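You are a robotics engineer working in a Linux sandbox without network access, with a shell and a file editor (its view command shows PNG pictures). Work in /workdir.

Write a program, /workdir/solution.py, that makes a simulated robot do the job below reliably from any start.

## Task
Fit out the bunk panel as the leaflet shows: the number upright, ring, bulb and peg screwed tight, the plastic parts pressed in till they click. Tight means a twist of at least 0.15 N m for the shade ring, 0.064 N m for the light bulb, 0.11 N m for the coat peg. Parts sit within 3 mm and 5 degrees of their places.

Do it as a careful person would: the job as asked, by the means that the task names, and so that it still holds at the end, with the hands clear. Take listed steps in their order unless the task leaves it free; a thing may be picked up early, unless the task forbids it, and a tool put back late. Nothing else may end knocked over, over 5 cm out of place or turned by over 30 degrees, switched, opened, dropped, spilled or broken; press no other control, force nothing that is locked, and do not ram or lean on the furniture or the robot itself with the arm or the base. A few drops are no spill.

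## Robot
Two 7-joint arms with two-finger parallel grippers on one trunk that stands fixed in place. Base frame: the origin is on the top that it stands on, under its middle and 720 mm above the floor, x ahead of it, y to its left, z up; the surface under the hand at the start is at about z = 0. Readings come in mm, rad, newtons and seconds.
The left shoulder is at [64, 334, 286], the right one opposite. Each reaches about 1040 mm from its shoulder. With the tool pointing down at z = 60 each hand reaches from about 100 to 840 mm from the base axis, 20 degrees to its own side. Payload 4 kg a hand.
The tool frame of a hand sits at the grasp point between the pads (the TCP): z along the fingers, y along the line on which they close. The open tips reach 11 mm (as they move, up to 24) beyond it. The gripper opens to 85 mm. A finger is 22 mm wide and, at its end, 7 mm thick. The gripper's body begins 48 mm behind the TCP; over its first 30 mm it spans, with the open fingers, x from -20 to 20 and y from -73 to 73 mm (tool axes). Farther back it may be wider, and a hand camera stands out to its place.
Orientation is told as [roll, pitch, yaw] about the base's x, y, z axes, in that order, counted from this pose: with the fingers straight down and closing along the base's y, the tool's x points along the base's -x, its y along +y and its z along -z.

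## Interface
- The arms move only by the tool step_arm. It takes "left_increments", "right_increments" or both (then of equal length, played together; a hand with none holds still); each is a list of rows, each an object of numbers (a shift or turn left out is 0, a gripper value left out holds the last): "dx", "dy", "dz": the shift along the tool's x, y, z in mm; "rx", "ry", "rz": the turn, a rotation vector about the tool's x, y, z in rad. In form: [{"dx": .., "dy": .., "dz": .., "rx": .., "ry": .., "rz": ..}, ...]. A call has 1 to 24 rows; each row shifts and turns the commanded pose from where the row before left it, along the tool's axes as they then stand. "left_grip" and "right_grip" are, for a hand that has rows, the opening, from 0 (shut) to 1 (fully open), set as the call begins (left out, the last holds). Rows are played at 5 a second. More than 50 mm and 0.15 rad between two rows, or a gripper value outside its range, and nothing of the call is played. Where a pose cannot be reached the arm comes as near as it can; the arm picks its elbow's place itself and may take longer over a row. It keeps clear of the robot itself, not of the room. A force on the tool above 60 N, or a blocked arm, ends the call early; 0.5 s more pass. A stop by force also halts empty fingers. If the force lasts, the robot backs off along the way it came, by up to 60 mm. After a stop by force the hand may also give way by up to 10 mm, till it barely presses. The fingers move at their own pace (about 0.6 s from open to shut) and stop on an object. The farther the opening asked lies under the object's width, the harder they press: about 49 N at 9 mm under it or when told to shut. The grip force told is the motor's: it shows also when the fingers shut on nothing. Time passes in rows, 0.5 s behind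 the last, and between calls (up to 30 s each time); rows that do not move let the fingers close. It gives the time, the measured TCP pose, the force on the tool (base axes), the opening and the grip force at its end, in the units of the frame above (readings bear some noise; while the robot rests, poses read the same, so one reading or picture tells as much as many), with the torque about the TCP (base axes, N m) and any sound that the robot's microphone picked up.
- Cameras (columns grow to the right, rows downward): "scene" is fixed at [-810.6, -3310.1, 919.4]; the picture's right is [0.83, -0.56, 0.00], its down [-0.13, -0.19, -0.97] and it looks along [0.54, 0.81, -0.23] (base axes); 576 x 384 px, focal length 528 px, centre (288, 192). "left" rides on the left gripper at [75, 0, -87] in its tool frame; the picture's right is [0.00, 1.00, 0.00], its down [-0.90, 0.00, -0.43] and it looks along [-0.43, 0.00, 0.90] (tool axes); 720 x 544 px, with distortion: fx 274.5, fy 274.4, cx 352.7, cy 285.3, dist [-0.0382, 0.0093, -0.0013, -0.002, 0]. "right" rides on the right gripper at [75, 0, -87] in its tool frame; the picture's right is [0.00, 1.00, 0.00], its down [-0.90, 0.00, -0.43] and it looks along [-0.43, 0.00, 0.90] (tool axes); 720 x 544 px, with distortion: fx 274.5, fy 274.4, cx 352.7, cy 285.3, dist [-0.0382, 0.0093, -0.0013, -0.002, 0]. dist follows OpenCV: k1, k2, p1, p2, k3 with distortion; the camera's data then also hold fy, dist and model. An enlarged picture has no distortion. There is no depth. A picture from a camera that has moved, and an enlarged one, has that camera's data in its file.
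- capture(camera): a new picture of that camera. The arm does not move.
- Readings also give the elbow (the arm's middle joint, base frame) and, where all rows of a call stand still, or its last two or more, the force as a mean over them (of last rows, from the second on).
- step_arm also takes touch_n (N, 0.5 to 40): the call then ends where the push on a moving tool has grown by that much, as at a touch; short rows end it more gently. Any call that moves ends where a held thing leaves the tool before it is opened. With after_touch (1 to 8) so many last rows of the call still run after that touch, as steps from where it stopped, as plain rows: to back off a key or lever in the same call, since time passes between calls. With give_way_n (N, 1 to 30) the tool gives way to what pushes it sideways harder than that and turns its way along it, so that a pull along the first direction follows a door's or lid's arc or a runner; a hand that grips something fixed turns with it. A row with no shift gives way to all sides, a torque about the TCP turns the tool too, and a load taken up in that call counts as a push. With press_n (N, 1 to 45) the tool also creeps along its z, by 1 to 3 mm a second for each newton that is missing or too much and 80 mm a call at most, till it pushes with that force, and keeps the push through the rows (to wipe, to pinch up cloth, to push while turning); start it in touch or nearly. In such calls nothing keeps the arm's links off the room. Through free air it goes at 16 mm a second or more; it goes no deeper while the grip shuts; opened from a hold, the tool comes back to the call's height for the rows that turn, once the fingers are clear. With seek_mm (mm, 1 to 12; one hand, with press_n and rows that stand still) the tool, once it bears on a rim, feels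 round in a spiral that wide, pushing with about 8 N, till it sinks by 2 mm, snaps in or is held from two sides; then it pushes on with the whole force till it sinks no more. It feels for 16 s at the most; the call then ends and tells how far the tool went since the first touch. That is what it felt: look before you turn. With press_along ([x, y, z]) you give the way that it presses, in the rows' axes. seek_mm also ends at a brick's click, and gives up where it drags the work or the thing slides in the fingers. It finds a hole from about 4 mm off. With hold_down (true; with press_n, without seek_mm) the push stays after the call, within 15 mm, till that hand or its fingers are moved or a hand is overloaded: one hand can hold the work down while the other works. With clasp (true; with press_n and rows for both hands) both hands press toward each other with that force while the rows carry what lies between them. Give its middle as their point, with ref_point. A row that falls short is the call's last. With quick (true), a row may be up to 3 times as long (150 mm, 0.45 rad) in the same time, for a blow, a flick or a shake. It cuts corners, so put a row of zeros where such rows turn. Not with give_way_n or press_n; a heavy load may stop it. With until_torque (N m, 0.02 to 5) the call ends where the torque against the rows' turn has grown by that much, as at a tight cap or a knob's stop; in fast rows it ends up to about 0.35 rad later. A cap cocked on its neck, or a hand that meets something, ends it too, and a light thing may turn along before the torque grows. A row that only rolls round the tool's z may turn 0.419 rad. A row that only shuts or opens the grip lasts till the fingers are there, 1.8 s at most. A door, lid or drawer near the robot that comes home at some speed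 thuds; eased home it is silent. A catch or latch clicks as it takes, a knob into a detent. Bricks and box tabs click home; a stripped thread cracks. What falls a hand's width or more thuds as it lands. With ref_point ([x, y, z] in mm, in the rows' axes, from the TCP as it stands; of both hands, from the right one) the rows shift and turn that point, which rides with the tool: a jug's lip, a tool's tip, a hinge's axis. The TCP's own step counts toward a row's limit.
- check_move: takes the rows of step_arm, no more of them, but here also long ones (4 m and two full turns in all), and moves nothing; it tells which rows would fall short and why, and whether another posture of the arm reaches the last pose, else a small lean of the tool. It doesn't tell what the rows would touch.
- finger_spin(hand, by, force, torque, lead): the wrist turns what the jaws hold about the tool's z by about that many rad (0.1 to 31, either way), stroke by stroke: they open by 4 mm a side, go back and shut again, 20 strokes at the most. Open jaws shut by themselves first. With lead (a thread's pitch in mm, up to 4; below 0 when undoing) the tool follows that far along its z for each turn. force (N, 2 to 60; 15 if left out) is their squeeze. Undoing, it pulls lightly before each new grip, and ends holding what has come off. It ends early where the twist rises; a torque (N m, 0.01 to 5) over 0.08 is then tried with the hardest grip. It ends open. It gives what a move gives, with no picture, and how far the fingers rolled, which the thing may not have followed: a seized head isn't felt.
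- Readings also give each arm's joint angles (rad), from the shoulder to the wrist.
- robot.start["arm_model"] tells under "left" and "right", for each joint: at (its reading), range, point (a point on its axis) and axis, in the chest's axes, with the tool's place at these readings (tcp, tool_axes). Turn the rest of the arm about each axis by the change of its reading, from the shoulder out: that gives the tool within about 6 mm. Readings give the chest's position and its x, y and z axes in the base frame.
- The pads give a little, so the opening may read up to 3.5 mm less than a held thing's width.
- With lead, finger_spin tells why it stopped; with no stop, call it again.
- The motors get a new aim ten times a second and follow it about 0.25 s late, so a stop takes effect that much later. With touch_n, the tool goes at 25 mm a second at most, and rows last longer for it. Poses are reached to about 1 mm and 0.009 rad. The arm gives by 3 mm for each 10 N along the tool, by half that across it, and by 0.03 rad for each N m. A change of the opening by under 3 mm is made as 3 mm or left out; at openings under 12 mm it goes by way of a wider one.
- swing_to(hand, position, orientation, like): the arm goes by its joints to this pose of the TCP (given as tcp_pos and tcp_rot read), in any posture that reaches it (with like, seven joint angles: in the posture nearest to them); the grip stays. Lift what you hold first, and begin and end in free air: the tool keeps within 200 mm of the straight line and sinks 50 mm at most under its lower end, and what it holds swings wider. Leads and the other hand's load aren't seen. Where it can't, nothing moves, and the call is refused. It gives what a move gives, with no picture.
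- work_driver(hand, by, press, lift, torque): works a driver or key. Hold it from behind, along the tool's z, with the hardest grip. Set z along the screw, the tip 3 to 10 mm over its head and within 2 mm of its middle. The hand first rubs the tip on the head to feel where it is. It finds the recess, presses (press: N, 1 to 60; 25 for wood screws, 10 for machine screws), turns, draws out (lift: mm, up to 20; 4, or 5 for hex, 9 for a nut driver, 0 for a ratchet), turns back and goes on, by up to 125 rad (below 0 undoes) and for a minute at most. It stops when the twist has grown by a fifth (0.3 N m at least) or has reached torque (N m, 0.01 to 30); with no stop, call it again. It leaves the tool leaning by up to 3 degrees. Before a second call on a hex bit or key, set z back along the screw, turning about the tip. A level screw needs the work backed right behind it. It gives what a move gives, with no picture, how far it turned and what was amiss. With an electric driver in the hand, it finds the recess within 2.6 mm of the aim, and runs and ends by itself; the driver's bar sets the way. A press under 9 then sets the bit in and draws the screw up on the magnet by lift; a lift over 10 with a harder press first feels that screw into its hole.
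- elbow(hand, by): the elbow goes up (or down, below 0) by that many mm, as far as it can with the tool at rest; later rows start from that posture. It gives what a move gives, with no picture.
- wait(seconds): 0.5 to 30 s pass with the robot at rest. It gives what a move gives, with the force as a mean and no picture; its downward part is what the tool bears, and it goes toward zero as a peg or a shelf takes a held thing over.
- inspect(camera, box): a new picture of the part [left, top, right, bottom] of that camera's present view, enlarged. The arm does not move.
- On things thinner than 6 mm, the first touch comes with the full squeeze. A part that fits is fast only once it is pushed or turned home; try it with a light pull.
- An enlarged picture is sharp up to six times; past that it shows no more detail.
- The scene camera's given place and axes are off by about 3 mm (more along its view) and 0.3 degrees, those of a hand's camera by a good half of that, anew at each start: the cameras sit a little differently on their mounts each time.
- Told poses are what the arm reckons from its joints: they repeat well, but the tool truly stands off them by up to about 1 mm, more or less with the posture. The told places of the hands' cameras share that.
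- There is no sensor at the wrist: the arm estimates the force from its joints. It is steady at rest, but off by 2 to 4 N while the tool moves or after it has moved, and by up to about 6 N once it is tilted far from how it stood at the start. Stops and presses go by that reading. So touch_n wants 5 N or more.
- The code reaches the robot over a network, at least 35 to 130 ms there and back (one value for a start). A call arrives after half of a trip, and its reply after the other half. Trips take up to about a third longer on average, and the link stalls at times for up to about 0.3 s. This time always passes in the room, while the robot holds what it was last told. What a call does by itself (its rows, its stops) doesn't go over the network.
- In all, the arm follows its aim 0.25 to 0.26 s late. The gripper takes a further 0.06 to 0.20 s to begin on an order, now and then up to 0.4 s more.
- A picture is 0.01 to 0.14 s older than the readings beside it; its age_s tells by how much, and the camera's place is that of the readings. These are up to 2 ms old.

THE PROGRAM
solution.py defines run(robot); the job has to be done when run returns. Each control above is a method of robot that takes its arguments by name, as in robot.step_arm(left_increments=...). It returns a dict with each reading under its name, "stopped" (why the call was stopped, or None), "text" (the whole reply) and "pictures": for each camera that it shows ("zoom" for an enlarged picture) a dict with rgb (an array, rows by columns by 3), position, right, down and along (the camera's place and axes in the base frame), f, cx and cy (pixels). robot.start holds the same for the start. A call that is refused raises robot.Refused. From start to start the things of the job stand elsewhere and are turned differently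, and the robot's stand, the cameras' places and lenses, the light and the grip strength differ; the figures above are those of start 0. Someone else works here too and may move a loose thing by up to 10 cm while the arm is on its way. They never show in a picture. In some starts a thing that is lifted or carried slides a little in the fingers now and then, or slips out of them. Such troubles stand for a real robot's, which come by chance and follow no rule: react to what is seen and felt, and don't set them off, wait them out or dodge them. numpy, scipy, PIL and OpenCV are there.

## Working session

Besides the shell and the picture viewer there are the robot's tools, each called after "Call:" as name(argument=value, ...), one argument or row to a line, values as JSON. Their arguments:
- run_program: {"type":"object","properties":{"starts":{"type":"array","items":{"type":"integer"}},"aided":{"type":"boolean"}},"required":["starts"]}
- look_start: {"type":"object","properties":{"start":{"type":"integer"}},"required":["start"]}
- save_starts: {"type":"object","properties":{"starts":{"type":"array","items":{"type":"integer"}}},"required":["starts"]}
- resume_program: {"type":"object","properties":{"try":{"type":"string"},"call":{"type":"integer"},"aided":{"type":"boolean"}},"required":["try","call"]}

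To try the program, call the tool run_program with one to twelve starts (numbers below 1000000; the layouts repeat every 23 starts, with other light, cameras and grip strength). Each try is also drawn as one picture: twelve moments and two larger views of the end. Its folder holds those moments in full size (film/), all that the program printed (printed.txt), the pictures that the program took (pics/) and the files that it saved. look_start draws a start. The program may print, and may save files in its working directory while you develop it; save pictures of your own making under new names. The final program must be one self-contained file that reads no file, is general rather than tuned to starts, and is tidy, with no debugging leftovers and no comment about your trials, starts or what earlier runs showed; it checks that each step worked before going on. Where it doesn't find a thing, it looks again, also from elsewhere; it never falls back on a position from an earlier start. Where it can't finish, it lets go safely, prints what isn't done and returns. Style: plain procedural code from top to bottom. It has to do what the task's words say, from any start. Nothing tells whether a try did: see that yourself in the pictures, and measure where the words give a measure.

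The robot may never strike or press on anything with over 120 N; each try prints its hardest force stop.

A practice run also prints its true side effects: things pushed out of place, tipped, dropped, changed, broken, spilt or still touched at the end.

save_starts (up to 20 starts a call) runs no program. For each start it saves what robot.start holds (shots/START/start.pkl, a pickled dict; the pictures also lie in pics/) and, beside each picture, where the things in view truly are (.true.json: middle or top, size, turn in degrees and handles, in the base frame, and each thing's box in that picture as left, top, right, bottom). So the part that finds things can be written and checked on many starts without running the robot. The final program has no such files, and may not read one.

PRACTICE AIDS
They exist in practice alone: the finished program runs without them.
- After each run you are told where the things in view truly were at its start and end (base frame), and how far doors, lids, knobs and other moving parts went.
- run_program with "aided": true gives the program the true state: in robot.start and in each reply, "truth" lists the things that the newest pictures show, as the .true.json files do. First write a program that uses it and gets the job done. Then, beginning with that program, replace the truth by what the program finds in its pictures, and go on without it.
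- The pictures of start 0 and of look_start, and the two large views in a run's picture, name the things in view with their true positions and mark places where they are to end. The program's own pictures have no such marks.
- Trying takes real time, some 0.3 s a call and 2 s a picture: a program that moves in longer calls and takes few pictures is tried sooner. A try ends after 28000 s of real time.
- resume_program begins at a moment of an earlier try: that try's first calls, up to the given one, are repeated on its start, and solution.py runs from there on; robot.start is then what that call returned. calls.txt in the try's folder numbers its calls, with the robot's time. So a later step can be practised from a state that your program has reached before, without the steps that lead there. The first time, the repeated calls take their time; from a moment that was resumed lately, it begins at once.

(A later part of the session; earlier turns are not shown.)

```bash
cd /workdir && cat src/d_kin.py src/e_travel.py
```

```text
# ---------------------------------------------------------------- the arms

UPPER_ARM, FOREARM, HAND_LENGTH = 420.8, 314.3, 309.5
JOINT_LOW = np.array([-2.9, -2.1, -2.9, 0.45, -2.8, -1.9, -2.75])
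JOINT_HIGH = np.array([2.9, 2.1, 2.9, 2.45, 2.8, 1.9, 2.75])
JOINT_STOP = np.array([3.03, 2.18, 3.03, 2.52, 3.03, 2.02, 3.03])


def joint_signs(job, hand):
    """The arms mirror each other; these signs make every joint turn the same way."""
    s = np.sign(job.arms[hand]["axis"][0][2])
    return np.array([s, 1, -s, 1, -s, 1, -s])


def shoulder(job, hand):
    return np.array([*job.arms[hand]["point"][0][:2], 0.0]) + job.chest


def forward(job, hand, joints):
    """The elbow's place and the tool's pose at these joint angles."""
    a = joints * joint_signs(job, hand)
    elbow = shift(*shoulder(job, hand)) @ turn(Z, a[0]) @ turn(Y, a[1]) @ shift(z=UPPER_ARM)
    wrist = elbow @ turn(Z, a[2]) @ turn(Y, a[3]) @ shift(z=FOREARM)
    return elbow[:3, 3], wrist @ turn(Z, a[4]) @ turn(Y, a[5]) @ turn(Z, a[6] + np.pi) @ shift(z=HAND_LENGTH)


def posture(job, hand, tool):
    """Joint angles, elbow up, that reach the tool pose well within the joints' ranges, or None."""
    x, y, z = apply(tool, [0, 0, -HAND_LENGTH]) - shoulder(job, hand)
    reach = np.hypot(x, y)
    cosine = (reach ** 2 + z ** 2 - UPPER_ARM ** 2 - FOREARM ** 2) / (2 * UPPER_ARM * FOREARM)
    if abs(cosine) > 1 or reach < 150:
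        return None
    heading, bend = np.arctan2(y, x), np.arccos(cosine)
    lean = np.arctan2(reach, z) - np.arctan2(FOREARM * np.sin(bend), UPPER_ARM + FOREARM * cosine)
    rest = turn(Y, -lean - bend) @ turn(Z, -heading) @ tool
    nearest = np.arctan(rest[1, 2] * rest[0, 2] / (rest[0, 2] ** 2 + 1e-9))
    for twist in (nearest, wrap(nearest + np.pi)):
        local = turn(Z, -twist) @ rest
        pitch = np.arctan2(local[0, 2], local[2, 2])
        roll = wrap(np.arctan2(local[1, 0], local[1, 1]) + np.pi)
        joints = np.array([heading, lean, 0, bend, twist, pitch, roll]) * joint_signs(job, hand)
        if np.all((joints > JOINT_LOW) & (joints < JOINT_HIGH)):
            return joints
    return None


def follow(job, hand, joints, goal, elbow_up=False):
    """The joint angles that a straight move to this pose leads to, or None if it meets a joint's limit."""
    def offset(joints):
        tool = forward(job, hand, joints)[1]
        return np.r_[(goal - tool)[:3, 3] / 300, tool[:3, :3] @ rotation_between(tool, goal), -joints[2] * elbow_up]

    for _ in range(30):
        error = offset(joints)
        if np.linalg.norm(error) < 0.005:
            return joints
        slopes = np.column_stack([error - offset(joints + 1e-3 * e) for e in np.eye(7)]) / 1e-3
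        step = slopes.T @ np.linalg.solve(slopes @ slopes.T + 1e-3 * np.eye(7), error)
        joints = joints + step * min(1.0, 0.15 / np.abs(step).max())
        if np.any(np.abs(joints) > JOINT_STOP):
            return None
    return None


def call(job, control, **arguments):
    """Work one of the robot's controls and keep its readings."""
    reply = getattr(job.robot, control)(**arguments)
    job.readings.update(reply)
    job.clicks += any(sound in str(reply.get("heard")) for sound in ("snap", "click"))
    return reply


def through(reply, hand):
    """Make sure that a move was not stopped."""
    if reply["stopped"]:
        raise Trouble(f"the {hand} arm did not get through ({reply['stopped']})")


def tool_pose(job, hand):
    pose = shift(*job.readings[hand + "_tcp_pos"])
    pose[:3, :3] = Rotation.from_euler("xyz", job.readings[hand + "_tcp_rot"]).as_matrix()
    return pose @ DOWN


def joints_now(job, hand):
    return np.array(job.readings[hand + "_joint angles"])


def finger_gap(job, hand):
    return job.readings[hand + "_finger_gap"]


def rows_between(start, goal, pace):
    """Rows for a straight move, each at most `pace` mm long."""
    way, rotation = goal[:3, 3] - start[:3, 3], rotation_between(start, goal)
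    count = int(max(1, np.ceil(np.linalg.norm(way) / pace), np.ceil(np.linalg.norm(rotation) / 0.12)))
    rows = []
    for i in range(count):
        axes = (start @ turn(rotation, i / count))[:3, :3]
        values = np.r_[axes.T @ way, rotation] / count
        rows.append(dict(zip(("dx", "dy", "dz", "rx", "ry", "rz"), values.tolist())))
    return rows


def play(job, hand, rows, opening=None, **options):
    """Play rows on one hand, with the fingers set to `opening` mm. Gives the last reply."""
    if opening is not None:
        options[hand + "_grip"] = float(np.clip(opening / 85, 0, 1))
    for i in range(0, len(rows), 24):
        reply = call(job, "step_arm", **{hand + "_increments": rows[i:i + 24]}, **options)
        if reply["stopped"]:
            break
    return reply


def move(job, hand, goal, pace=35.0, **options):
    return play(job, hand, rows_between(tool_pose(job, hand), goal, pace), **options)


def set_fingers(job, hand, opening):
    return play(job, hand, [{}] * 3, opening)


def swing(job, hand, goal, joints):
    """Go to a pose by the joints, into this posture. Tells whether the robot found a way."""
    angles = Rotation.from_matrix((goal @ DOWN)[:3, :3]).as_euler("xyz")
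    try:
        reply = call(job, "swing_to", hand=hand, position=goal[:3, 3].tolist(), orientation=angles.tolist(),
                     like=joints.tolist())
    except job.robot.Refused:
        return False
    through(reply, hand)
    return True


# ---------------------------------------------------------------- keeping clear

PARKED = {hand: shift(300, side * 565, 330) @ turn(Z, -side * np.pi / 2) @ DOWN for hand, side in zip(HANDS, (1, -1))}


@lru_cache(maxsize=None)
def hand_spheres(*gaps):
    """Spheres (x, y, z, radius) in the tool's frame that cover the hand at each of these openings."""
    half = [(0, 50, -68, 23), (0, 18, -68, 23), (58, 18, -158, 38)]
    for gap in gaps:
        tip, pad = tip_reach(gap), gap / 2
        half += [(x, pad + y, tip - 1, 1) for x in (-10, -3, 3, 10) for y in (1, 6)]
        half += [(x, pad + 3.5, tip - z, 3.5) for x in (-7.5, 0, 7.5) for z in (5, 12, 19, 26, 34)]
        half += [(0, pad + 8, tip - z, 7.5) for z in (14, 24, 34)]
        half += [(x, pad + 18, tip - 54, 17) for x in (-5, 5)]
    body = [(82, 0, -103, 30), (50, 0, -108, 25), (0, 0, -108, 44)] + [(0, 0, -z, 55) for z in (150, 190, 230, 270)]
    return np.vstack([half, np.array(half) * [1, -1, 1, 1], body])


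def carried_spheres(job, hand):
    """Spheres in the tool's frame that cover the hand as it is, with what it holds."""
    spheres = hand_spheres(round(finger_gap(job, hand)))
    if job.held is None or job.held.hand != hand:
        return spheres
    outline = SHAPES[job.held.name].edges[:, 0]
    outline = apply(inverse(job.held.grip), outline[::len(outline) // 150 + 1])
    return np.vstack([spheres, np.column_stack([outline, np.zeros(len(outline))])])


def clearance(job, centres, radii, skip=()):
    """The least room between these spheres and the things on the table, up to 40 mm."""
    least = 40.0
    for model, pose in [(FIXTURES, np.eye(4)), *scenery(job, *skip)]:
        local = (centres - pose[:3, 3]) @ pose[:3, :3]
        near = np.linalg.norm(local - model.middle, axis=1) - radii < model.radius + least
        for body in model.solids if near.any() else ():
            heights = (local[near] @ body.planes[:, :3].T + body.planes[:, 3]).max(axis=1)
            least = min(least, np.min(heights - radii[near]))
    return least


def scenery(job, *skip):
    """The models and poses of all the things whose places are known, but for these."""
    return [(SHAPES[name], pose) for name, pose in job.places.items() if name not in skip]


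def other_hand(hand):
    return HANDS[1 - HANDS.index(hand)]


def arm_spheres(job, hand, tool, spheres, joints):
    """Centres and radii of spheres that cover the hand at this pose, and the arm behind it."""
    elbow, wrist = forward(job, hand, joints)[0], apply(tool, [0, 0, -HAND_LENGTH])
    arm = np.vstack([np.linspace(shoulder(job, hand), elbow, 7)[3:], np.linspace(elbow, wrist, 6)[1:]])
    return np.vstack([apply(tool, spheres[:, :3]), arm]), np.r_[spheres[:, 3], np.full(len(arm), 60)]


def room_at(job, hand, tool, spheres, skip=(), joints=None):
    """The room that hand and arm have with the tool at this pose; below 0 where they don't fit or reach."""
    above_table = np.min(spheres[:, :3] @ tool[2, :3] - spheres[:, 3]) + tool[2, 3]
    if joints is None and above_table > 1:
        joints = posture(job, hand, tool)
    if joints is None or above_table <= 1:
        return -100.0
    centres, radii = arm_spheres(job, hand, tool, spheres, joints)
    parked, parked_radii = job.parked[other_hand(hand)]
    return min(clearance(job, centres, radii, skip), np.min(cdist(centres, parked) - radii[:, None] - parked_radii))


def straight_way(job, hand, joints, start, goal, spheres):
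    """The joint angles at the end of a straight move, or None if it isn't clear."""
    last = follow(job, hand, joints, goal)
    if last is None:
        return None
    rooms = [room_at(job, hand, between(start, goal, share), spheres, joints=joints + share * (last - joints))
             for share in np.linspace(0, 1, int(distance(start, goal) / 20 + angle_between(start, goal) / 0.15) + 2)]
    return last if min(rooms) >= min(12, rooms[0] - 1, rooms[-1] - 1) else None


def swing_way(job, hand, first, last, spheres):
    """Postures that divide a swing into gentle arcs, or None if it isn't clear."""
    postures = np.linspace(first, last, int(np.abs(last - first).max() / 0.1) + 6)
    tools = [forward(job, hand, joints)[1] for joints in postures]
    path, steps = np.array([tool[:3, 3] for tool in tools]), np.arange(len(tools))
    margins = np.minimum(6 + 4 * np.minimum(steps, steps[::-1]), 18)
    if path[:, 2].min() < 50 or any(room_at(job, hand, tool, spheres, joints=joints) < margin
                                    for tool, joints, margin in zip(tools, postures, margins)):
        return None
    bulge = np.linalg.norm(path - np.linspace(path[0], path[-1], len(path)), axis=1).max()
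    sag = min(path[0, 2], path[-1, 2]) - path[:, 2].min()
    return np.linspace(first, last, int(np.sqrt(max(bulge / 150, sag / 30))) + 2)[1:]


def swing_route(job, hand, first, last, spheres, detours):
    """Postures that lead from the first to the last by clear swings, or None. So many detours are tried."""
    if swing_way(job, hand, first, last, spheres) is not None:
        return [last]
    trees = [[first]], [[last]]
    for i in range(detours):
        scatter = job.random.normal(size=7) * [0.3, 0.4, 0, 0.4, 0.6, 0.6, 0.3] * (0.5 + i / detours)
        via = np.clip(first + job.random.random() * (last - first) + scatter, JOINT_LOW, JOINT_HIGH)
        if room_at(job, hand, forward(job, hand, via)[1], spheres, joints=via) < 25:
            continue
        for tree in trees:
            route = min(tree, key=lambda route: np.linalg.norm(route[-1] - via) + len(route) / 2)
            if swing_way(job, hand, route[-1], via, spheres) is not None:
                tree.append(route + [via])
        outward, homeward = trees[0][-1], trees[1][-1]
        if outward[-1] is via and homeward[-1] is via:
            return outward[1:] + homeward[-2::-1]
    return None


def raised(job, hand, pose, height):
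    """The pose lifted to this height, and drawn toward the shoulder if the arm's reach asks for it."""
    pose = shift(z=max(0.0, height - pose[2, 3])) @ pose
    inward = unit((shoulder(job, hand) - apply(pose, [0, 0, -HAND_LENGTH])) * [1, 1, 0])
    for pull in (0, 50, 100, 170, -50):
        if posture(job, hand, shift(*(pull * inward)) @ pose) is not None:
            return shift(*(pull * inward)) @ pose
    return pose


def go(job, hand, goal, **options):
    """A straight move that has to get through."""
    for slack in (0.2, 2.0):
        if distance(tool_pose(job, hand), goal) > slack or angle_between(tool_pose(job, hand), goal) > slack / 70:
            through(move(job, hand, goal, **options), hand)
    if distance(tool_pose(job, hand), goal) > 8:
        raise Trouble(f"the {hand} arm did not get there")


def lowest(job, hand, tool, spheres, margin):
    """The least height at which the tool, turned as it is, has this much room at its place."""
    tool = shift(z=margin - np.min(apply(tool, spheres[:, :3])[:, 2] - spheres[:, 3])) @ tool
    while tool[2, 3] < 420:
        lack = margin - room_at(job, hand, tool, spheres)
        if lack < 1:
            return tool[2, 3]
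        tool = shift(z=np.clip(lack, 8, 60)) @ tool
    return np.inf


def low_way(job, hand, goal, spheres, margin):
    """Tool poses that lead round things, or just over them, to the goal. None if there is no such way."""
    start, joints = tool_pose(job, hand), joints_now(job, hand)
    last, way = posture(job, hand, goal), (goal[:3, 3] - start[:3, 3]) * [1, 1, 0]
    count = int(max(np.linalg.norm(way) / 25, np.abs(last - joints).max() / 0.13)) + 2
    lanes = np.arange(-6, 7)
    poses = np.empty((count, len(lanes), 4, 4))
    for i, share in enumerate(np.linspace(0, 1, count)):
        turned = start if i == 0 else goal if i == count - 1 else forward(job, hand, joints + share * (last - joints))[1]
        for k, lane in enumerate(lanes):
            poses[i, k] = turned
            poses[i, k, :3, 3] = start[:3, 3] + share * way + 30 * lane * unit(np.cross(Z, way))
            in_reach = abs(lane) <= min(i, count - 1 - i)
            poses[i, k, 2, 3] = lowest(job, hand, poses[i, k], spheres, margin) if in_reach else np.inf
    change = np.abs(lanes[:, None] - lanes)
    change = np.where(change > 1, np.inf, 12.0 * change)
    totals = [poses[0, :, 2, 3]]
    for heights in poses[1:, :, 2, 3]:
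        totals.append(heights + (totals[-1] + change).min(axis=1))
    if totals[-1].min() == np.inf:
        return None
    chosen = [totals[-1].argmin()]
    for total in totals[-2::-1]:
        chosen.insert(0, (total + change[chosen[0]]).argmin())
    path, steps = poses[np.arange(count), chosen], np.abs(np.arange(count)[:, None] - np.arange(count))
    path[:, 2, 3] = (np.maximum(path[:, 2, 3], np.r_[start[2, 3], np.zeros(count - 2), goal[2, 3]])
                     - 25 * np.maximum(steps - 1, 0)).max(axis=1)
    return path


def creep(job, hand, goal, margin=14):
    """Bring the tool to a pose by a low way with this much room. Tells whether there was one.

    The elbow drifts aside as the tool turns, so the way is split into legs and the elbow raised between them.
    """
    spheres, joints = carried_spheres(job, hand), joints_now(job, hand)
    path, legs = low_way(job, hand, goal, spheres, margin), [[]]
    if path is None:
        return False
    for pose in path:
        joints = follow(job, hand, joints, pose)
        if joints is None or room_at(job, hand, pose, spheres, joints=joints) < margin / 2:
            return False
        legs[-1].append(pose)
        upright = follow(job, hand, joints, pose, elbow_up=True) if abs(joints[2]) > 0.4 else None
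        if upright is not None:
            joints = upright
            legs.append([])
    legs[-1].append(goal)
    for leg in legs:
        if leg is not legs[0]:
            through(call(job, "elbow", hand=hand, by=300), hand)
        steps = zip([tool_pose(job, hand), *leg], leg)
        through(play(job, hand, [row for a, b in steps for row in rows_between(a, b, 36)]), hand)
    go(job, hand, goal)
    return True


def fly(job, hand, goal, heights, detours=0):
    """Rise to the first of these heights that can be reached, and swing to a pose. Tells whether that could be done."""
    spheres, start = carried_spheres(job, hand), tool_pose(job, hand)
    up, over, first, last = None, None, None, None
    for height in heights:
        if first is None:
            up = raised(job, hand, start, height)
            first = straight_way(job, hand, joints_now(job, hand), start, up, spheres)
        if last is None:
            over = raised(job, hand, goal, height)
            last = posture(job, hand, over)
            if last is not None and straight_way(job, hand, last, over, goal, spheres) is None:
                last = None
    route = None if first is None or last is None else swing_route(job, hand, first, last, spheres, detours)
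    if route is None:
        return False
    go(job, hand, up)
    for via in route:
        stages = swing_way(job, hand, joints_now(job, hand), via, spheres)
        if stages is None or not all(swing(job, hand, forward(job, hand, stage)[1], stage) for stage in stages):
            return False
    go(job, hand, goal)
    return True


def travel(job, hand, goal):
    """Bring the tool to this pose by a clear way, with the other arm parked. A held part is carried low."""
    other = other_hand(hand)
    if goal is not PARKED[hand] and distance(tool_pose(job, other), PARKED[other]) > 20:
        travel(job, other, PARKED[other])
    start, joints, wanted = tool_pose(job, hand), joints_now(job, hand), posture(job, hand, goal)
    if wanted is None:
        raise Trouble(f"the {hand} arm does not reach")
    laden = job.held is not None and job.held.hand == hand
    if np.abs(wanted - joints).max() < 1.0 and not (laden and distance(start, goal) > 40):
        last = straight_way(job, hand, joints, start, goal, carried_spheres(job, hand))
        if last is not None and (laden or np.abs(wanted - last).max() < 0.3):
            return go(job, hand, goal)
    if not (laden and creep(job, hand, goal)
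            or any(fly(job, hand, goal, [height]) for height in (0, 100, 130, 170, 220, 280, 340))
            or any(fly(job, hand, goal, (170, 130, 100, 70, 0), detours) for detours in (100, 300, 600))
            or creep(job, hand, goal)):
        raise Trouble(f"no clear way for the {hand} arm")
```

```bash
cd /workdir && cat src/f_look.py src/g_plan.py
```

```text
# ---------------------------------------------------------------- looking round

FOUND = 0.1
IN_BLOCK = {"ledge": shift(0, 50, 4), BRACKETS[0]: shift(-70, -42, 4), BRACKETS[1]: shift(10, -42, 4)}
STEADY = np.array([3, 3, 1.0, 0.003, 0.003, 0.03])


def sight_line(heading, elevation):
    return np.array([np.cos(heading) * np.cos(elevation), np.sin(heading) * np.cos(elevation), np.sin(elevation)])


def viewpoints(job, name, point, directions, span, hands=HANDS):
    """New hands and tool poses that see a thing at this point from `span` mm off, the best first."""
    options, around = [], point + circle(18, 0, corners=6)
    for rank, direction in enumerate(directions):
        eye = point + span * direction
        blocked = np.any([hidden(eye, around, model.solids, pose, 0.0)
                          for model, pose in [(FIXTURES, np.eye(4)), *scenery(job, name)]], axis=0).mean()
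        facing = shift(*eye) @ turn(np.cross(Z, direction), 1 / np.sinc(np.arccos(direction[2]) / np.pi))
        for hand, roll in product(hands, np.radians(np.arange(0, 360, 30))):
            tool = facing @ turn(Z, roll) @ DOWN @ shift(*-job.mount[hand][:3, 3])
            if room_at(job, hand, tool, hand_spheres(85)) > 25:
                effort = np.abs(posture(job, hand, tool) - joints_now(job, hand)) @ [3, 2, 1, 2, 1, 1, 0.5]
                same = np.linalg.norm((tool_pose(job, hand) @ job.mount[hand])[:3, 3] - eye) < 50
                options.append((effort + 0.3 * rank + 25 * blocked + 20 * same, hand, tool))
    return [option[1:] for option in sorted(options, key=lambda option: option[0])]


def look_at(job, name, point, directions, span, margin):
    """A picture of what lies within `margin` mm of a point, from one of these directions."""
    for hand, tool in viewpoints(job, name, point, directions, span)[:1]:
        travel(job, hand, tool)
        return take_picture(job, hand, point[None], margin)
    raise Trouble(f"no place to look at the {name} from")


def survey(job, x=300):
    """Pictures of the whole table."""
    pictures = []
    for hand in HANDS:
        for y in (45, 305, 565):
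            tool = PARKED[hand].copy()
            tool[:2, 3] = x, np.sign(tool[1, 3]) * y
            if room_at(job, hand, tool, hand_spheres(85)) > 25:
                travel(job, hand, tool)
                pictures.append(take_picture(job, hand))
    return pictures


def calibrate(job, hand, pictures):
    """Work out how this hand's camera sits on its mount, from views of the panel."""
    panel, others, sightings = SHAPES["panel"], scenery(job, "panel"), []
    for picture in pictures:
        pose, agreement = measure(panel, job.places["panel"], [picture], np.array([4, 4, 3, 0.01, 0.01, 0.01]),
                                  others, reach=7.0)
        points = visible_edges(panel, pose, picture, others)[0][::4]
        if agreement > 0.5 and len(points) > 60:
            noise = 0.3 * np.sqrt(len(points)) * picture.f / 250
            sightings.append((picture, points, project(picture, apply(pose, points)), noise))

    def poses(values):
        x, y = job.places["panel"][:2, 3] + values[6:8]
        yaw = heading_of(job.places["panel"]) + values[8] / 100
        return nudge(values[:6] * [1.5, 1.5, 1.5, 0.003, 0.003, 0.003]), shift(x, y) @ turn(Z, yaw)

    def misfit(values):
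        error, pose = poses(values)
        return np.concatenate([values[:6], 0.1 * values[6:]] + [
            (project(SimpleNamespace(pose=p.told @ error, f=p.f, centre=p.centre), apply(pose, points)) - pixels).ravel()
            / noise for p, points, pixels, noise in sightings])

    job.camera_error[hand], job.places["panel"] = poses(least_squares(misfit, np.zeros(9)).x)
    for picture in pictures:
        picture.pose = picture.told @ job.camera_error[hand]


def calibration_views(job, hand):
    """Two pictures of the panel with the hand turned round in between."""
    directions = [Z] + [sight_line(heading, 1.3) for heading in (np.pi, np.pi / 2, -np.pi / 2)]
    tools = [tool for _, tool in viewpoints(job, "panel", job.places["panel"][:3, 3], directions, 280, [hand])]
    pictures = []
    for tool in tools[:1] + [tool for tool in tools if angle_between(tool, tools[0]) > 2.5][:1]:
        travel(job, hand, tool)
        pictures.append(take_picture(job, hand, apply(job.places["panel"], SHAPES["panel"].corners)))
    return pictures


def free_spots(pictures):
    """Points where these pictures show bare table all round."""
    spots = []
    for x in range(160, 560, 60):
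        for y in range(-600, 601, 60):
            for picture in pictures:
                pixels = project(picture, np.vstack([circle(radius, 0, x, y) for radius in (25, 50)])).astype(int)
                if np.all((pixels >= 0) & (pixels < picture.rgb.shape[1::-1])) and \
                        picture.colours["table"][pixels[:, 1], pixels[:, 0]].mean() > 0.9:
                    spots.append((x, y))
                    break
    return spots


def nearest_twin(name, pose, like):
    """Of the poses that look the same as this one, the nearest to `like`."""
    symmetry = SHAPES[name].symmetry
    twins = [pose @ turn(Z, 2 * np.pi * i / symmetry) for i in range(symmetry)]
    if name in MODULES:
        twins += [twin @ END_FOR_END for twin in twins]
    return min(twins, key=lambda twin: angle_between(twin, like))


def confirmed(job, name, pose, pictures):
    """The pose measured anew if these pictures show the thing about there, else None."""
    model, others = SHAPES[name], scenery(job, name)
    pose, agreement = measure(model, pose, pictures, STEADY, others)
    contrast = colour_contrast(model, pose, colour_views(model, pictures, others, level=1.0))
    return pose if agreement + min(contrast, 0.3) > 0.65 else None


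def locate(job, name, pictures):
    """Search pictures for a thing and note its place. Tells whether it was found."""
    pose = None
    if name in IN_BLOCK and "block" in job.places:
        pose = confirmed(job, name, job.places["block"] @ IN_BLOCK[name], pictures)
    if pose is None:
        spots = list(product(range(150, 700, 100), range(-500, 501, 100))) if name == "leaflet" else None
        pose, score = search(SHAPES[name], pictures, scenery(job, name), spots)
        if score < FOUND:
            return False
    job.places[name] = pose
    return True


def stock_block(job, pictures):
    """See which way round the block stands, and note the parts in its slots."""
    views = colour_views(SHAPES["ledge"], pictures, scenery(job), level=1.0)
    job.places["block"] = max((job.places["block"] @ turn(Z, yaw) for yaw in (0, np.pi)),
                              key=lambda side: colour_contrast(SHAPES["ledge"], side @ IN_BLOCK["ledge"], views))
    for name, slot in IN_BLOCK.items():
        pose = confirmed(job, name, job.places["block"] @ slot, pictures)
        job.places[name] = job.places["block"] @ slot if pose is None else pose


def first_look(job):
    """Park both arms, survey the table, calibrate the cameras and find everything."""
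    for hand in sorted(HANDS, key=lambda hand: -abs(tool_pose(job, hand)[1, 3])):
        go(job, hand, raised(job, hand, tool_pose(job, hand), 340))
        travel(job, hand, PARKED[hand])
    pictures = []
    for x in (300, 230, 370):
        pictures += survey(job, x)
        if all([locate(job, name, pictures) for name in ("leaflet", "panel", "block")][:2]):
            break
    else:
        raise Trouble("the panel was not found")
    for hand in HANDS:
        pictures += calibration_views(job, hand)
        calibrate(job, hand, [picture for picture in pictures if picture.hand == hand])
    if locate(job, "block", pictures):
        stock_block(job, pictures)
    for name in SHAPES:
        if name not in job.places:
            locate(job, name, pictures)
    job.spots = free_spots(pictures)


# ---------------------------------------------------------------- reading marks

def face_shades(picture, pose, points):
    pixels = project(picture, apply(pose, points)).astype(np.float32)
    return cv2.remap(cv2.GaussianBlur(picture.rgb, (0, 0), 1.0), pixels, None, cv2.INTER_LINEAR)


def face_grid(half_x, half_y, z):
    x, y = np.meshgrid(np.arange(-half_x, half_x + 0.1, 0.5), np.arange(-half_y, half_y + 0.1, 0.5))
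    return np.dstack([x, y, np.full(x.shape, z)])


def turned_by_number(pose, picture):
    """The tile's pose with its y pointing up the number, or None if the number can't be read."""
    grid = face_grid(15, 15, 23)
    figure = np.zeros(grid.shape[:2], np.float32)
    cv2.fillPoly(figure, [np.rint(2 * SEVEN[:, :2] + 30).astype(np.int32)], 1)
    poses = [pose @ turn(Z, i * np.pi / 2) for i in range(4)]
    likeness = [np.corrcoef(face_shades(picture, p, grid)[..., 1].ravel(), figure.ravel())[0, 1] for p in poses]
    return poses[np.argmax(likeness)] if max(likeness) > 0.6 else None


def turned_by_face(pose, picture):
    """The module's pose with its z toward the marked end, or None if neither end shows well."""
    for end in (pose, pose @ END_FOR_END):
        if unit(picture.pose[:3, 3] - apply(end, 30 * Z)) @ end[:3, 2] > 0.45:
            shades = np.log(face_shades(picture, end, face_grid(7, 11, 30)) + 25)
            shades -= cv2.GaussianBlur(shades, (0, 0), 5)
            roughness = np.percentile(np.abs(shades).max(axis=2), 97)
            return end if roughness > 0.4 else end @ END_FOR_END
    return None


def turned_by_plug(pose, picture):
    """The upright holder's pose turned as its square plug is, or None if the plug doesn't show well."""
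    def sharpness(pose):
        points, normals, _ = visible_edges(SHAPES["holder"], pose, picture, ())
        low = points[:, 2] < 13
        pixels = project(picture, apply(pose, points[low]))
        strength = edge_strength(picture, pixels, normals[low], np.arange(-1.0, 2.0)).max(axis=1) if low.any() else 0
        return np.sum(strength / (strength + 15)) / (low.sum() + 3)

    poses = [pose @ turn(Z, yaw) for yaw in np.radians(np.arange(-45, 45))]
    scores = np.convolve(np.tile([sharpness(p) for p in poses], 3), np.hanning(7) / 3, "same")[90:180]
    return poses[scores.argmax()] if scores.max() > np.median(scores) + 0.12 else None


# ---------------------------------------------------------------- choosing grips

def sides(count, width, point, first=0.0, skew=0.0):
    """Frames at this point whose y is a line on which the fingers can close, each with the part's width there."""
    return [(shift(*point) @ turn(Z, first + 2 * np.pi * i / count) @ turn(X, skew), width) for i in range(count)]


def gripping(depth, tips, fitting_sides, other_sides=(), leans=(0,)):
    """How a part is held.

    The pads bear round the point of one of the sides, with their tips up to `depth` past it. To be
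    fitted, the part is held from above at one of these leans, with the tips at the height `tips`.
    """
    return SimpleNamespace(depth=depth, tips=tips, sides=fitting_sides, leans=np.radians(leans),
                           all_sides=[*fitting_sides, *other_sides])


QUARTER = np.pi / 2
PLATE_LEANS = (0, -15, 15, -30, 30)
GRIPPING = {
    "holder": gripping(10, 26, sides(ROUND, 26, 36 * Z)),
    "shade": gripping(9, 4, sides(ROUND, 58.4, 12.5 * Z)),
    "ring": gripping(9, 13.5, sides(ROUND, 36.6, 13 * Z)),
    "bulb": gripping(14, 33, sides(ROUND, 45, 53.5 * Z),
                     sides(ROUND, 45, 53.5 * Z, skew=0.5) + sides(ROUND, 45, 53.5 * Z, skew=-0.5)),
    "frame": gripping(5, 9.5, sides(2, 4.4, (BAY_PITCH / 2, 0, 15), QUARTER)),
    **{name: gripping(8, 19, sides(2, 32, 15 * Z), sides(2, 24, 15 * Z, QUARTER) + sides(2, 30, 15 * Z, skew=QUARTER)
                      + sides(2, 30, 15 * Z, skew=-QUARTER)) for name in MODULES},
    "cover": gripping(4, 3, sides(2, 58, 7 * Z)),
    "peg": gripping(9, 23, sides(ROUND, 30, 32 * Z)),
    "tile": gripping(7, 14.5, sides(4, 36, 17.5 * Z)),
    **{name: gripping(10, 46, sides(2, 9, (0, 2, 55), QUARTER), sides(2, 64, (0, 2, 9)), PLATE_LEANS) for name in BRACKETS},
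    "ledge": gripping(10, 48, sides(2, 9, 57 * Z), leans=PLATE_LEANS),
}


def seating(at, z, entry, turns):
    """Where a part sits on the panel, in all its ways round. It first meets its seat at `entry` above that."""
    poses = [shift(*at, z) @ turn(Z, 2 * np.pi * i / turns) for i in range(turns)]
    return SimpleNamespace(poses=poses, entry=entry)


SEATS = {
    "holder": seating(LAMP_AT, 10, 14, 4),
    "shade": seating(LAMP_AT, 32, 26, ROUND),
    "ring": seating(LAMP_AT, 34, 24, ROUND),
    "bulb": seating(LAMP_AT, 38, 20, ROUND),
    "frame": seating(FRAME_AT, 10, 14, 2),
    **{name: seating((FRAME_AT[0] + i * BAY_PITCH, FRAME_AT[1]), 14, 13, 2) for i, name in enumerate(MODULES, -1)},
    "cover": seating(FRAME_AT, 27, 17, 2),
    "peg": seating(STUD_AT, 24, 12, ROUND),
    "tile": seating(TILE_AT, 12, 12, 1),
    **{name: seating((side * SLOT_X, SLOT_Y), 9, 15, 1) for side, name in zip((-1, 1), BRACKETS)},
    "ledge": seating((0, SLOT_Y + 18), 24, 56, 1),
}
STEEPEST = np.radians(61)
APPROACH = 65.0


def tilt(pose):
    return np.arccos(np.clip(pose[2, 2], -1, 1))


def lean_of(tool):
    return np.pi - tilt(tool)


def base_pose(job, base):
    return np.eye(4) if base is None else job.places[base]


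def seats_for(job, name):
    """The poses on the panel that are right for a part."""
    return SEATS[name].poses[:1 if name == "frame" and name in job.read else None]


def grip_pose(side, lean, depth, width):
    """The tool's pose in the part's frame."""
    return side @ turn(Y, lean) @ DOWN @ shift(z=depth - tip_reach(width))


def awkwardness(job, hand, tool, gaps, name):
    """How tight a squeeze it is to bring the tool here along its z; infinite where it can't be done."""
    spheres, back = hand_spheres(*(round(gap) for gap in gaps)), tool @ shift(z=-APPROACH)
    in_bays = name == "frame" and gaps[0] < 10
    room = room_at(job, hand, tool, spheres, [name, "panel"] if in_bays else [name])
    if room < 1.5 or room_at(job, hand, back, spheres, [name]) < 8:
        return np.inf
    joints, before = posture(job, hand, tool), posture(job, hand, back)
    if np.abs(joints - before).max() > 1.2 or room_at(job, hand, between(tool, back, 0.4), spheres, [name]) < 2:
        return np.inf
    if room_at(job, hand, shift(z=APPROACH) @ tool, spheres, [name]) < 8:
        return np.inf
    strain = np.maximum(0, np.maximum(JOINT_LOW + 0.35 - joints, joints - JOINT_HIGH + 0.35)).sum()
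    return 8 / (room + 1) + 2 * strain + 0.15 * abs(joints[6])


def taking(job, name, pose, hand, grip, width):
    """One way to take a part, with its cost."""
    tool = pose @ grip
    cost, opening = min((awkwardness(job, hand, tool, (width, width + spare), name) + 9 / spare - 0.5, width + spare)
                        for spare in (16, 9))
    here, there = tool_pose(job, hand), tool @ shift(z=-APPROACH)
    cost += min(1.5, distance(here, there) / 100 + 2 * angle_between(here, there)) + job.setbacks * job.random.random()
    return SimpleNamespace(hand=hand, grip=grip, width=width, opening=opening, cost=cost,
                           joints=posture(job, hand, tool))


def bound_for(job, plan, base, seat, cost):
    """A way to take a part and bring it to this pose on a base. The less the joints turn on the way, the better."""
    there = posture(job, plan.hand, base_pose(job, base) @ seat @ plan.grip)
    cost += np.inf if there is None else 0.15 * np.linalg.norm(there - plan.joints) ** 1.5
    return SimpleNamespace(**{**vars(plan), "base": base, "seat": seat, "cost": cost})


def plan_fitting(job, name, pose):
    """The best way to take an upright part from this pose straight to its seat, or None."""
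    how, plans, seatings = GRIPPING[name], [], {}
    for hand, (side, width), lean in product(HANDS, how.sides, how.leans) if tilt(pose) < 0.2 else ():
        grip = grip_pose(side, lean, side[2, 3] - how.tips, width)
        plan = taking(job, name, pose, hand, grip, width)
        for seat in seats_for(job, name) if plan.cost < np.inf else ():
            tool = job.places["panel"] @ seat @ grip
            key = hand, lean, *np.rint(tool[:2, 0] * 20)
            if key not in seatings:
                seatings[key] = awkwardness(job, hand, tool, (width, width + 9), name)
            if seatings[key] < np.inf:
                plans.append(bound_for(job, plan, "panel", seat, plan.cost + seatings[key] + 7 * abs(lean)))
    return min((plan for plan in plans if plan.cost < np.inf), key=lambda plan: plan.cost, default=None)


def reaches(job, hand, spot):
    """Whether this hand can come straight down on a spot."""
    return all(any(posture(job, hand, shift(*spot, z) @ turn(Z, yaw) @ DOWN) is not None for yaw in (0, np.pi))
               for z in (20, 80))


def staging_places(job, name, pose, rest):
    """Where a part could be set down in this rest: the name of a base and a pose on it, the nearest first."""
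    yaws = [turn(Z, yaw) for yaw in np.radians(np.arange(0, 360, 30))]
    if name == "bulb" and tilt(rest) < 0.1:
        return [("stand", yaw @ rest) for yaw in yaws if "stand" in job.places]
    goal, reach = (job.places["panel"] @ SEATS[name].poses[0])[:2, 3], SHAPES[name].radius + 25
    spots = [spot for spot in job.spots if clearance(job, np.array([[*spot, 15]]), np.array([reach]), [name]) > 0]
    fitters = [hand for hand in HANDS if reaches(job, hand, goal)]
    spots.sort(key=lambda spot: np.linalg.norm(spot - pose[:2, 3]) + 0.7 * np.linalg.norm(spot - goal)
               + 1000 * (tilt(pose) < 0.2 and not any(reaches(job, hand, spot) for hand in fitters)))
    return [(None, shift(*spot) @ yaw @ rest) for spot in spots[:40] for yaw in yaws]


def takings(job, name, pose):
    """All the ways in which a part at this pose can be taken."""
    how, plans = GRIPPING[name], []
    slope = max(0.13, min(abs((pose @ side)[2, 1]) for side, _ in how.all_sides) + 0.05)
    for rank, (side, width) in enumerate(how.all_sides):
        for hand, lean in product(HANDS, np.radians(np.arange(-180, 180, 15))):
            tool = pose @ grip_pose(side, lean, 0, width)
            if abs(tool[2, 1]) > slope or lean_of(tool) > STEEPEST or posture(job, hand, tool) is None:
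                continue
            for share in (1, 0.7, 0.4, 0) if rank < len(how.sides) or name not in BRACKETS else (-0.65,):
                plan = taking(job, name, pose, hand, grip_pose(side, lean, how.depth * share, width), width)
                plan.cost += 1.5 * (1 - share) + lean_of(tool) ** 2 + (rank >= len(how.sides))
                plans.append(plan)
    return [plan for plan in plans if plan.cost < np.inf]


def stagings(job, name, pose, plans, rest):
    """Ways to take a part by one of these plans and set it down in this rest, roughly the best first."""
    turns = SHAPES[name].symmetry if tilt(rest) > 0.1 else 1
    twins = [turn(Z, 2 * np.pi * i / turns) for i in range(turns)]
    options = [(plan.cost + lean_of(rest @ twin @ plan.grip) ** 2 + 3 * abs((rest @ twin @ plan.grip)[2, 1]), plan, twin)
               for plan in plans for twin in twins if lean_of(rest @ twin @ plan.grip) < STEEPEST]
    places = staging_places(job, name, pose, rest)
    ways = [(cost + k / 60, i, k) for i, (cost, _, _) in enumerate(options) for k in range(len(places))]
    for cost, i, k in sorted(ways)[:20000]:
        (_, plan, twin), (base, seat) = options[i], places[k]
        tool = base_pose(job, base) @ seat @ twin @ plan.grip
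        cost += awkwardness(job, plan.hand, tool, (plan.width, plan.width + 18), name)
        if cost < np.inf:
            yield bound_for(job, plan, base, seat @ twin, cost)


def plan_staging(job, name, pose):
    """A way to stand a part where it can be taken for fitting, or else to lay it where it can be stood up."""
    plans = takings(job, name, pose)
    for rest in sorted((rest for rest in SHAPES[name].rests if tilt(rest) < tilt(pose) + 0.3), key=tilt):
        ways, tried = stagings(job, name, pose, plans, rest), set()
        for _ in range(6):
            for plan in sorted(islice(ways, 40), key=lambda plan: plan.cost):
                goal = base_pose(job, plan.base) @ plan.seat
                key = tuple(np.rint(np.r_[goal[:2, 3] / 10, goal[:2, 2] * 5, goal[:2, 0] * 5 * (SHAPES[name].symmetry < 4)]))
                if key not in tried and len(tried) < 25 and leads_on(job, name, pose, goal):
                    return plan
                tried.add(key)
    return None


def leads_on(job, name, pose, goal):
    """Whether a part at `goal` is a step nearer to being fitted than at `pose`."""
    if tilt(goal) < 0.1:
        return plan_fitting(job, name, goal) is not None
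    if tilt(goal) < tilt(pose) - 0.3:
        return True
    upright = min(SHAPES[name].rests, key=tilt)
    plans = [plan for plan in takings(job, name, goal) if plan.cost < 5]
    return next(stagings(job, name, goal, plans, upright), None) is not None
```

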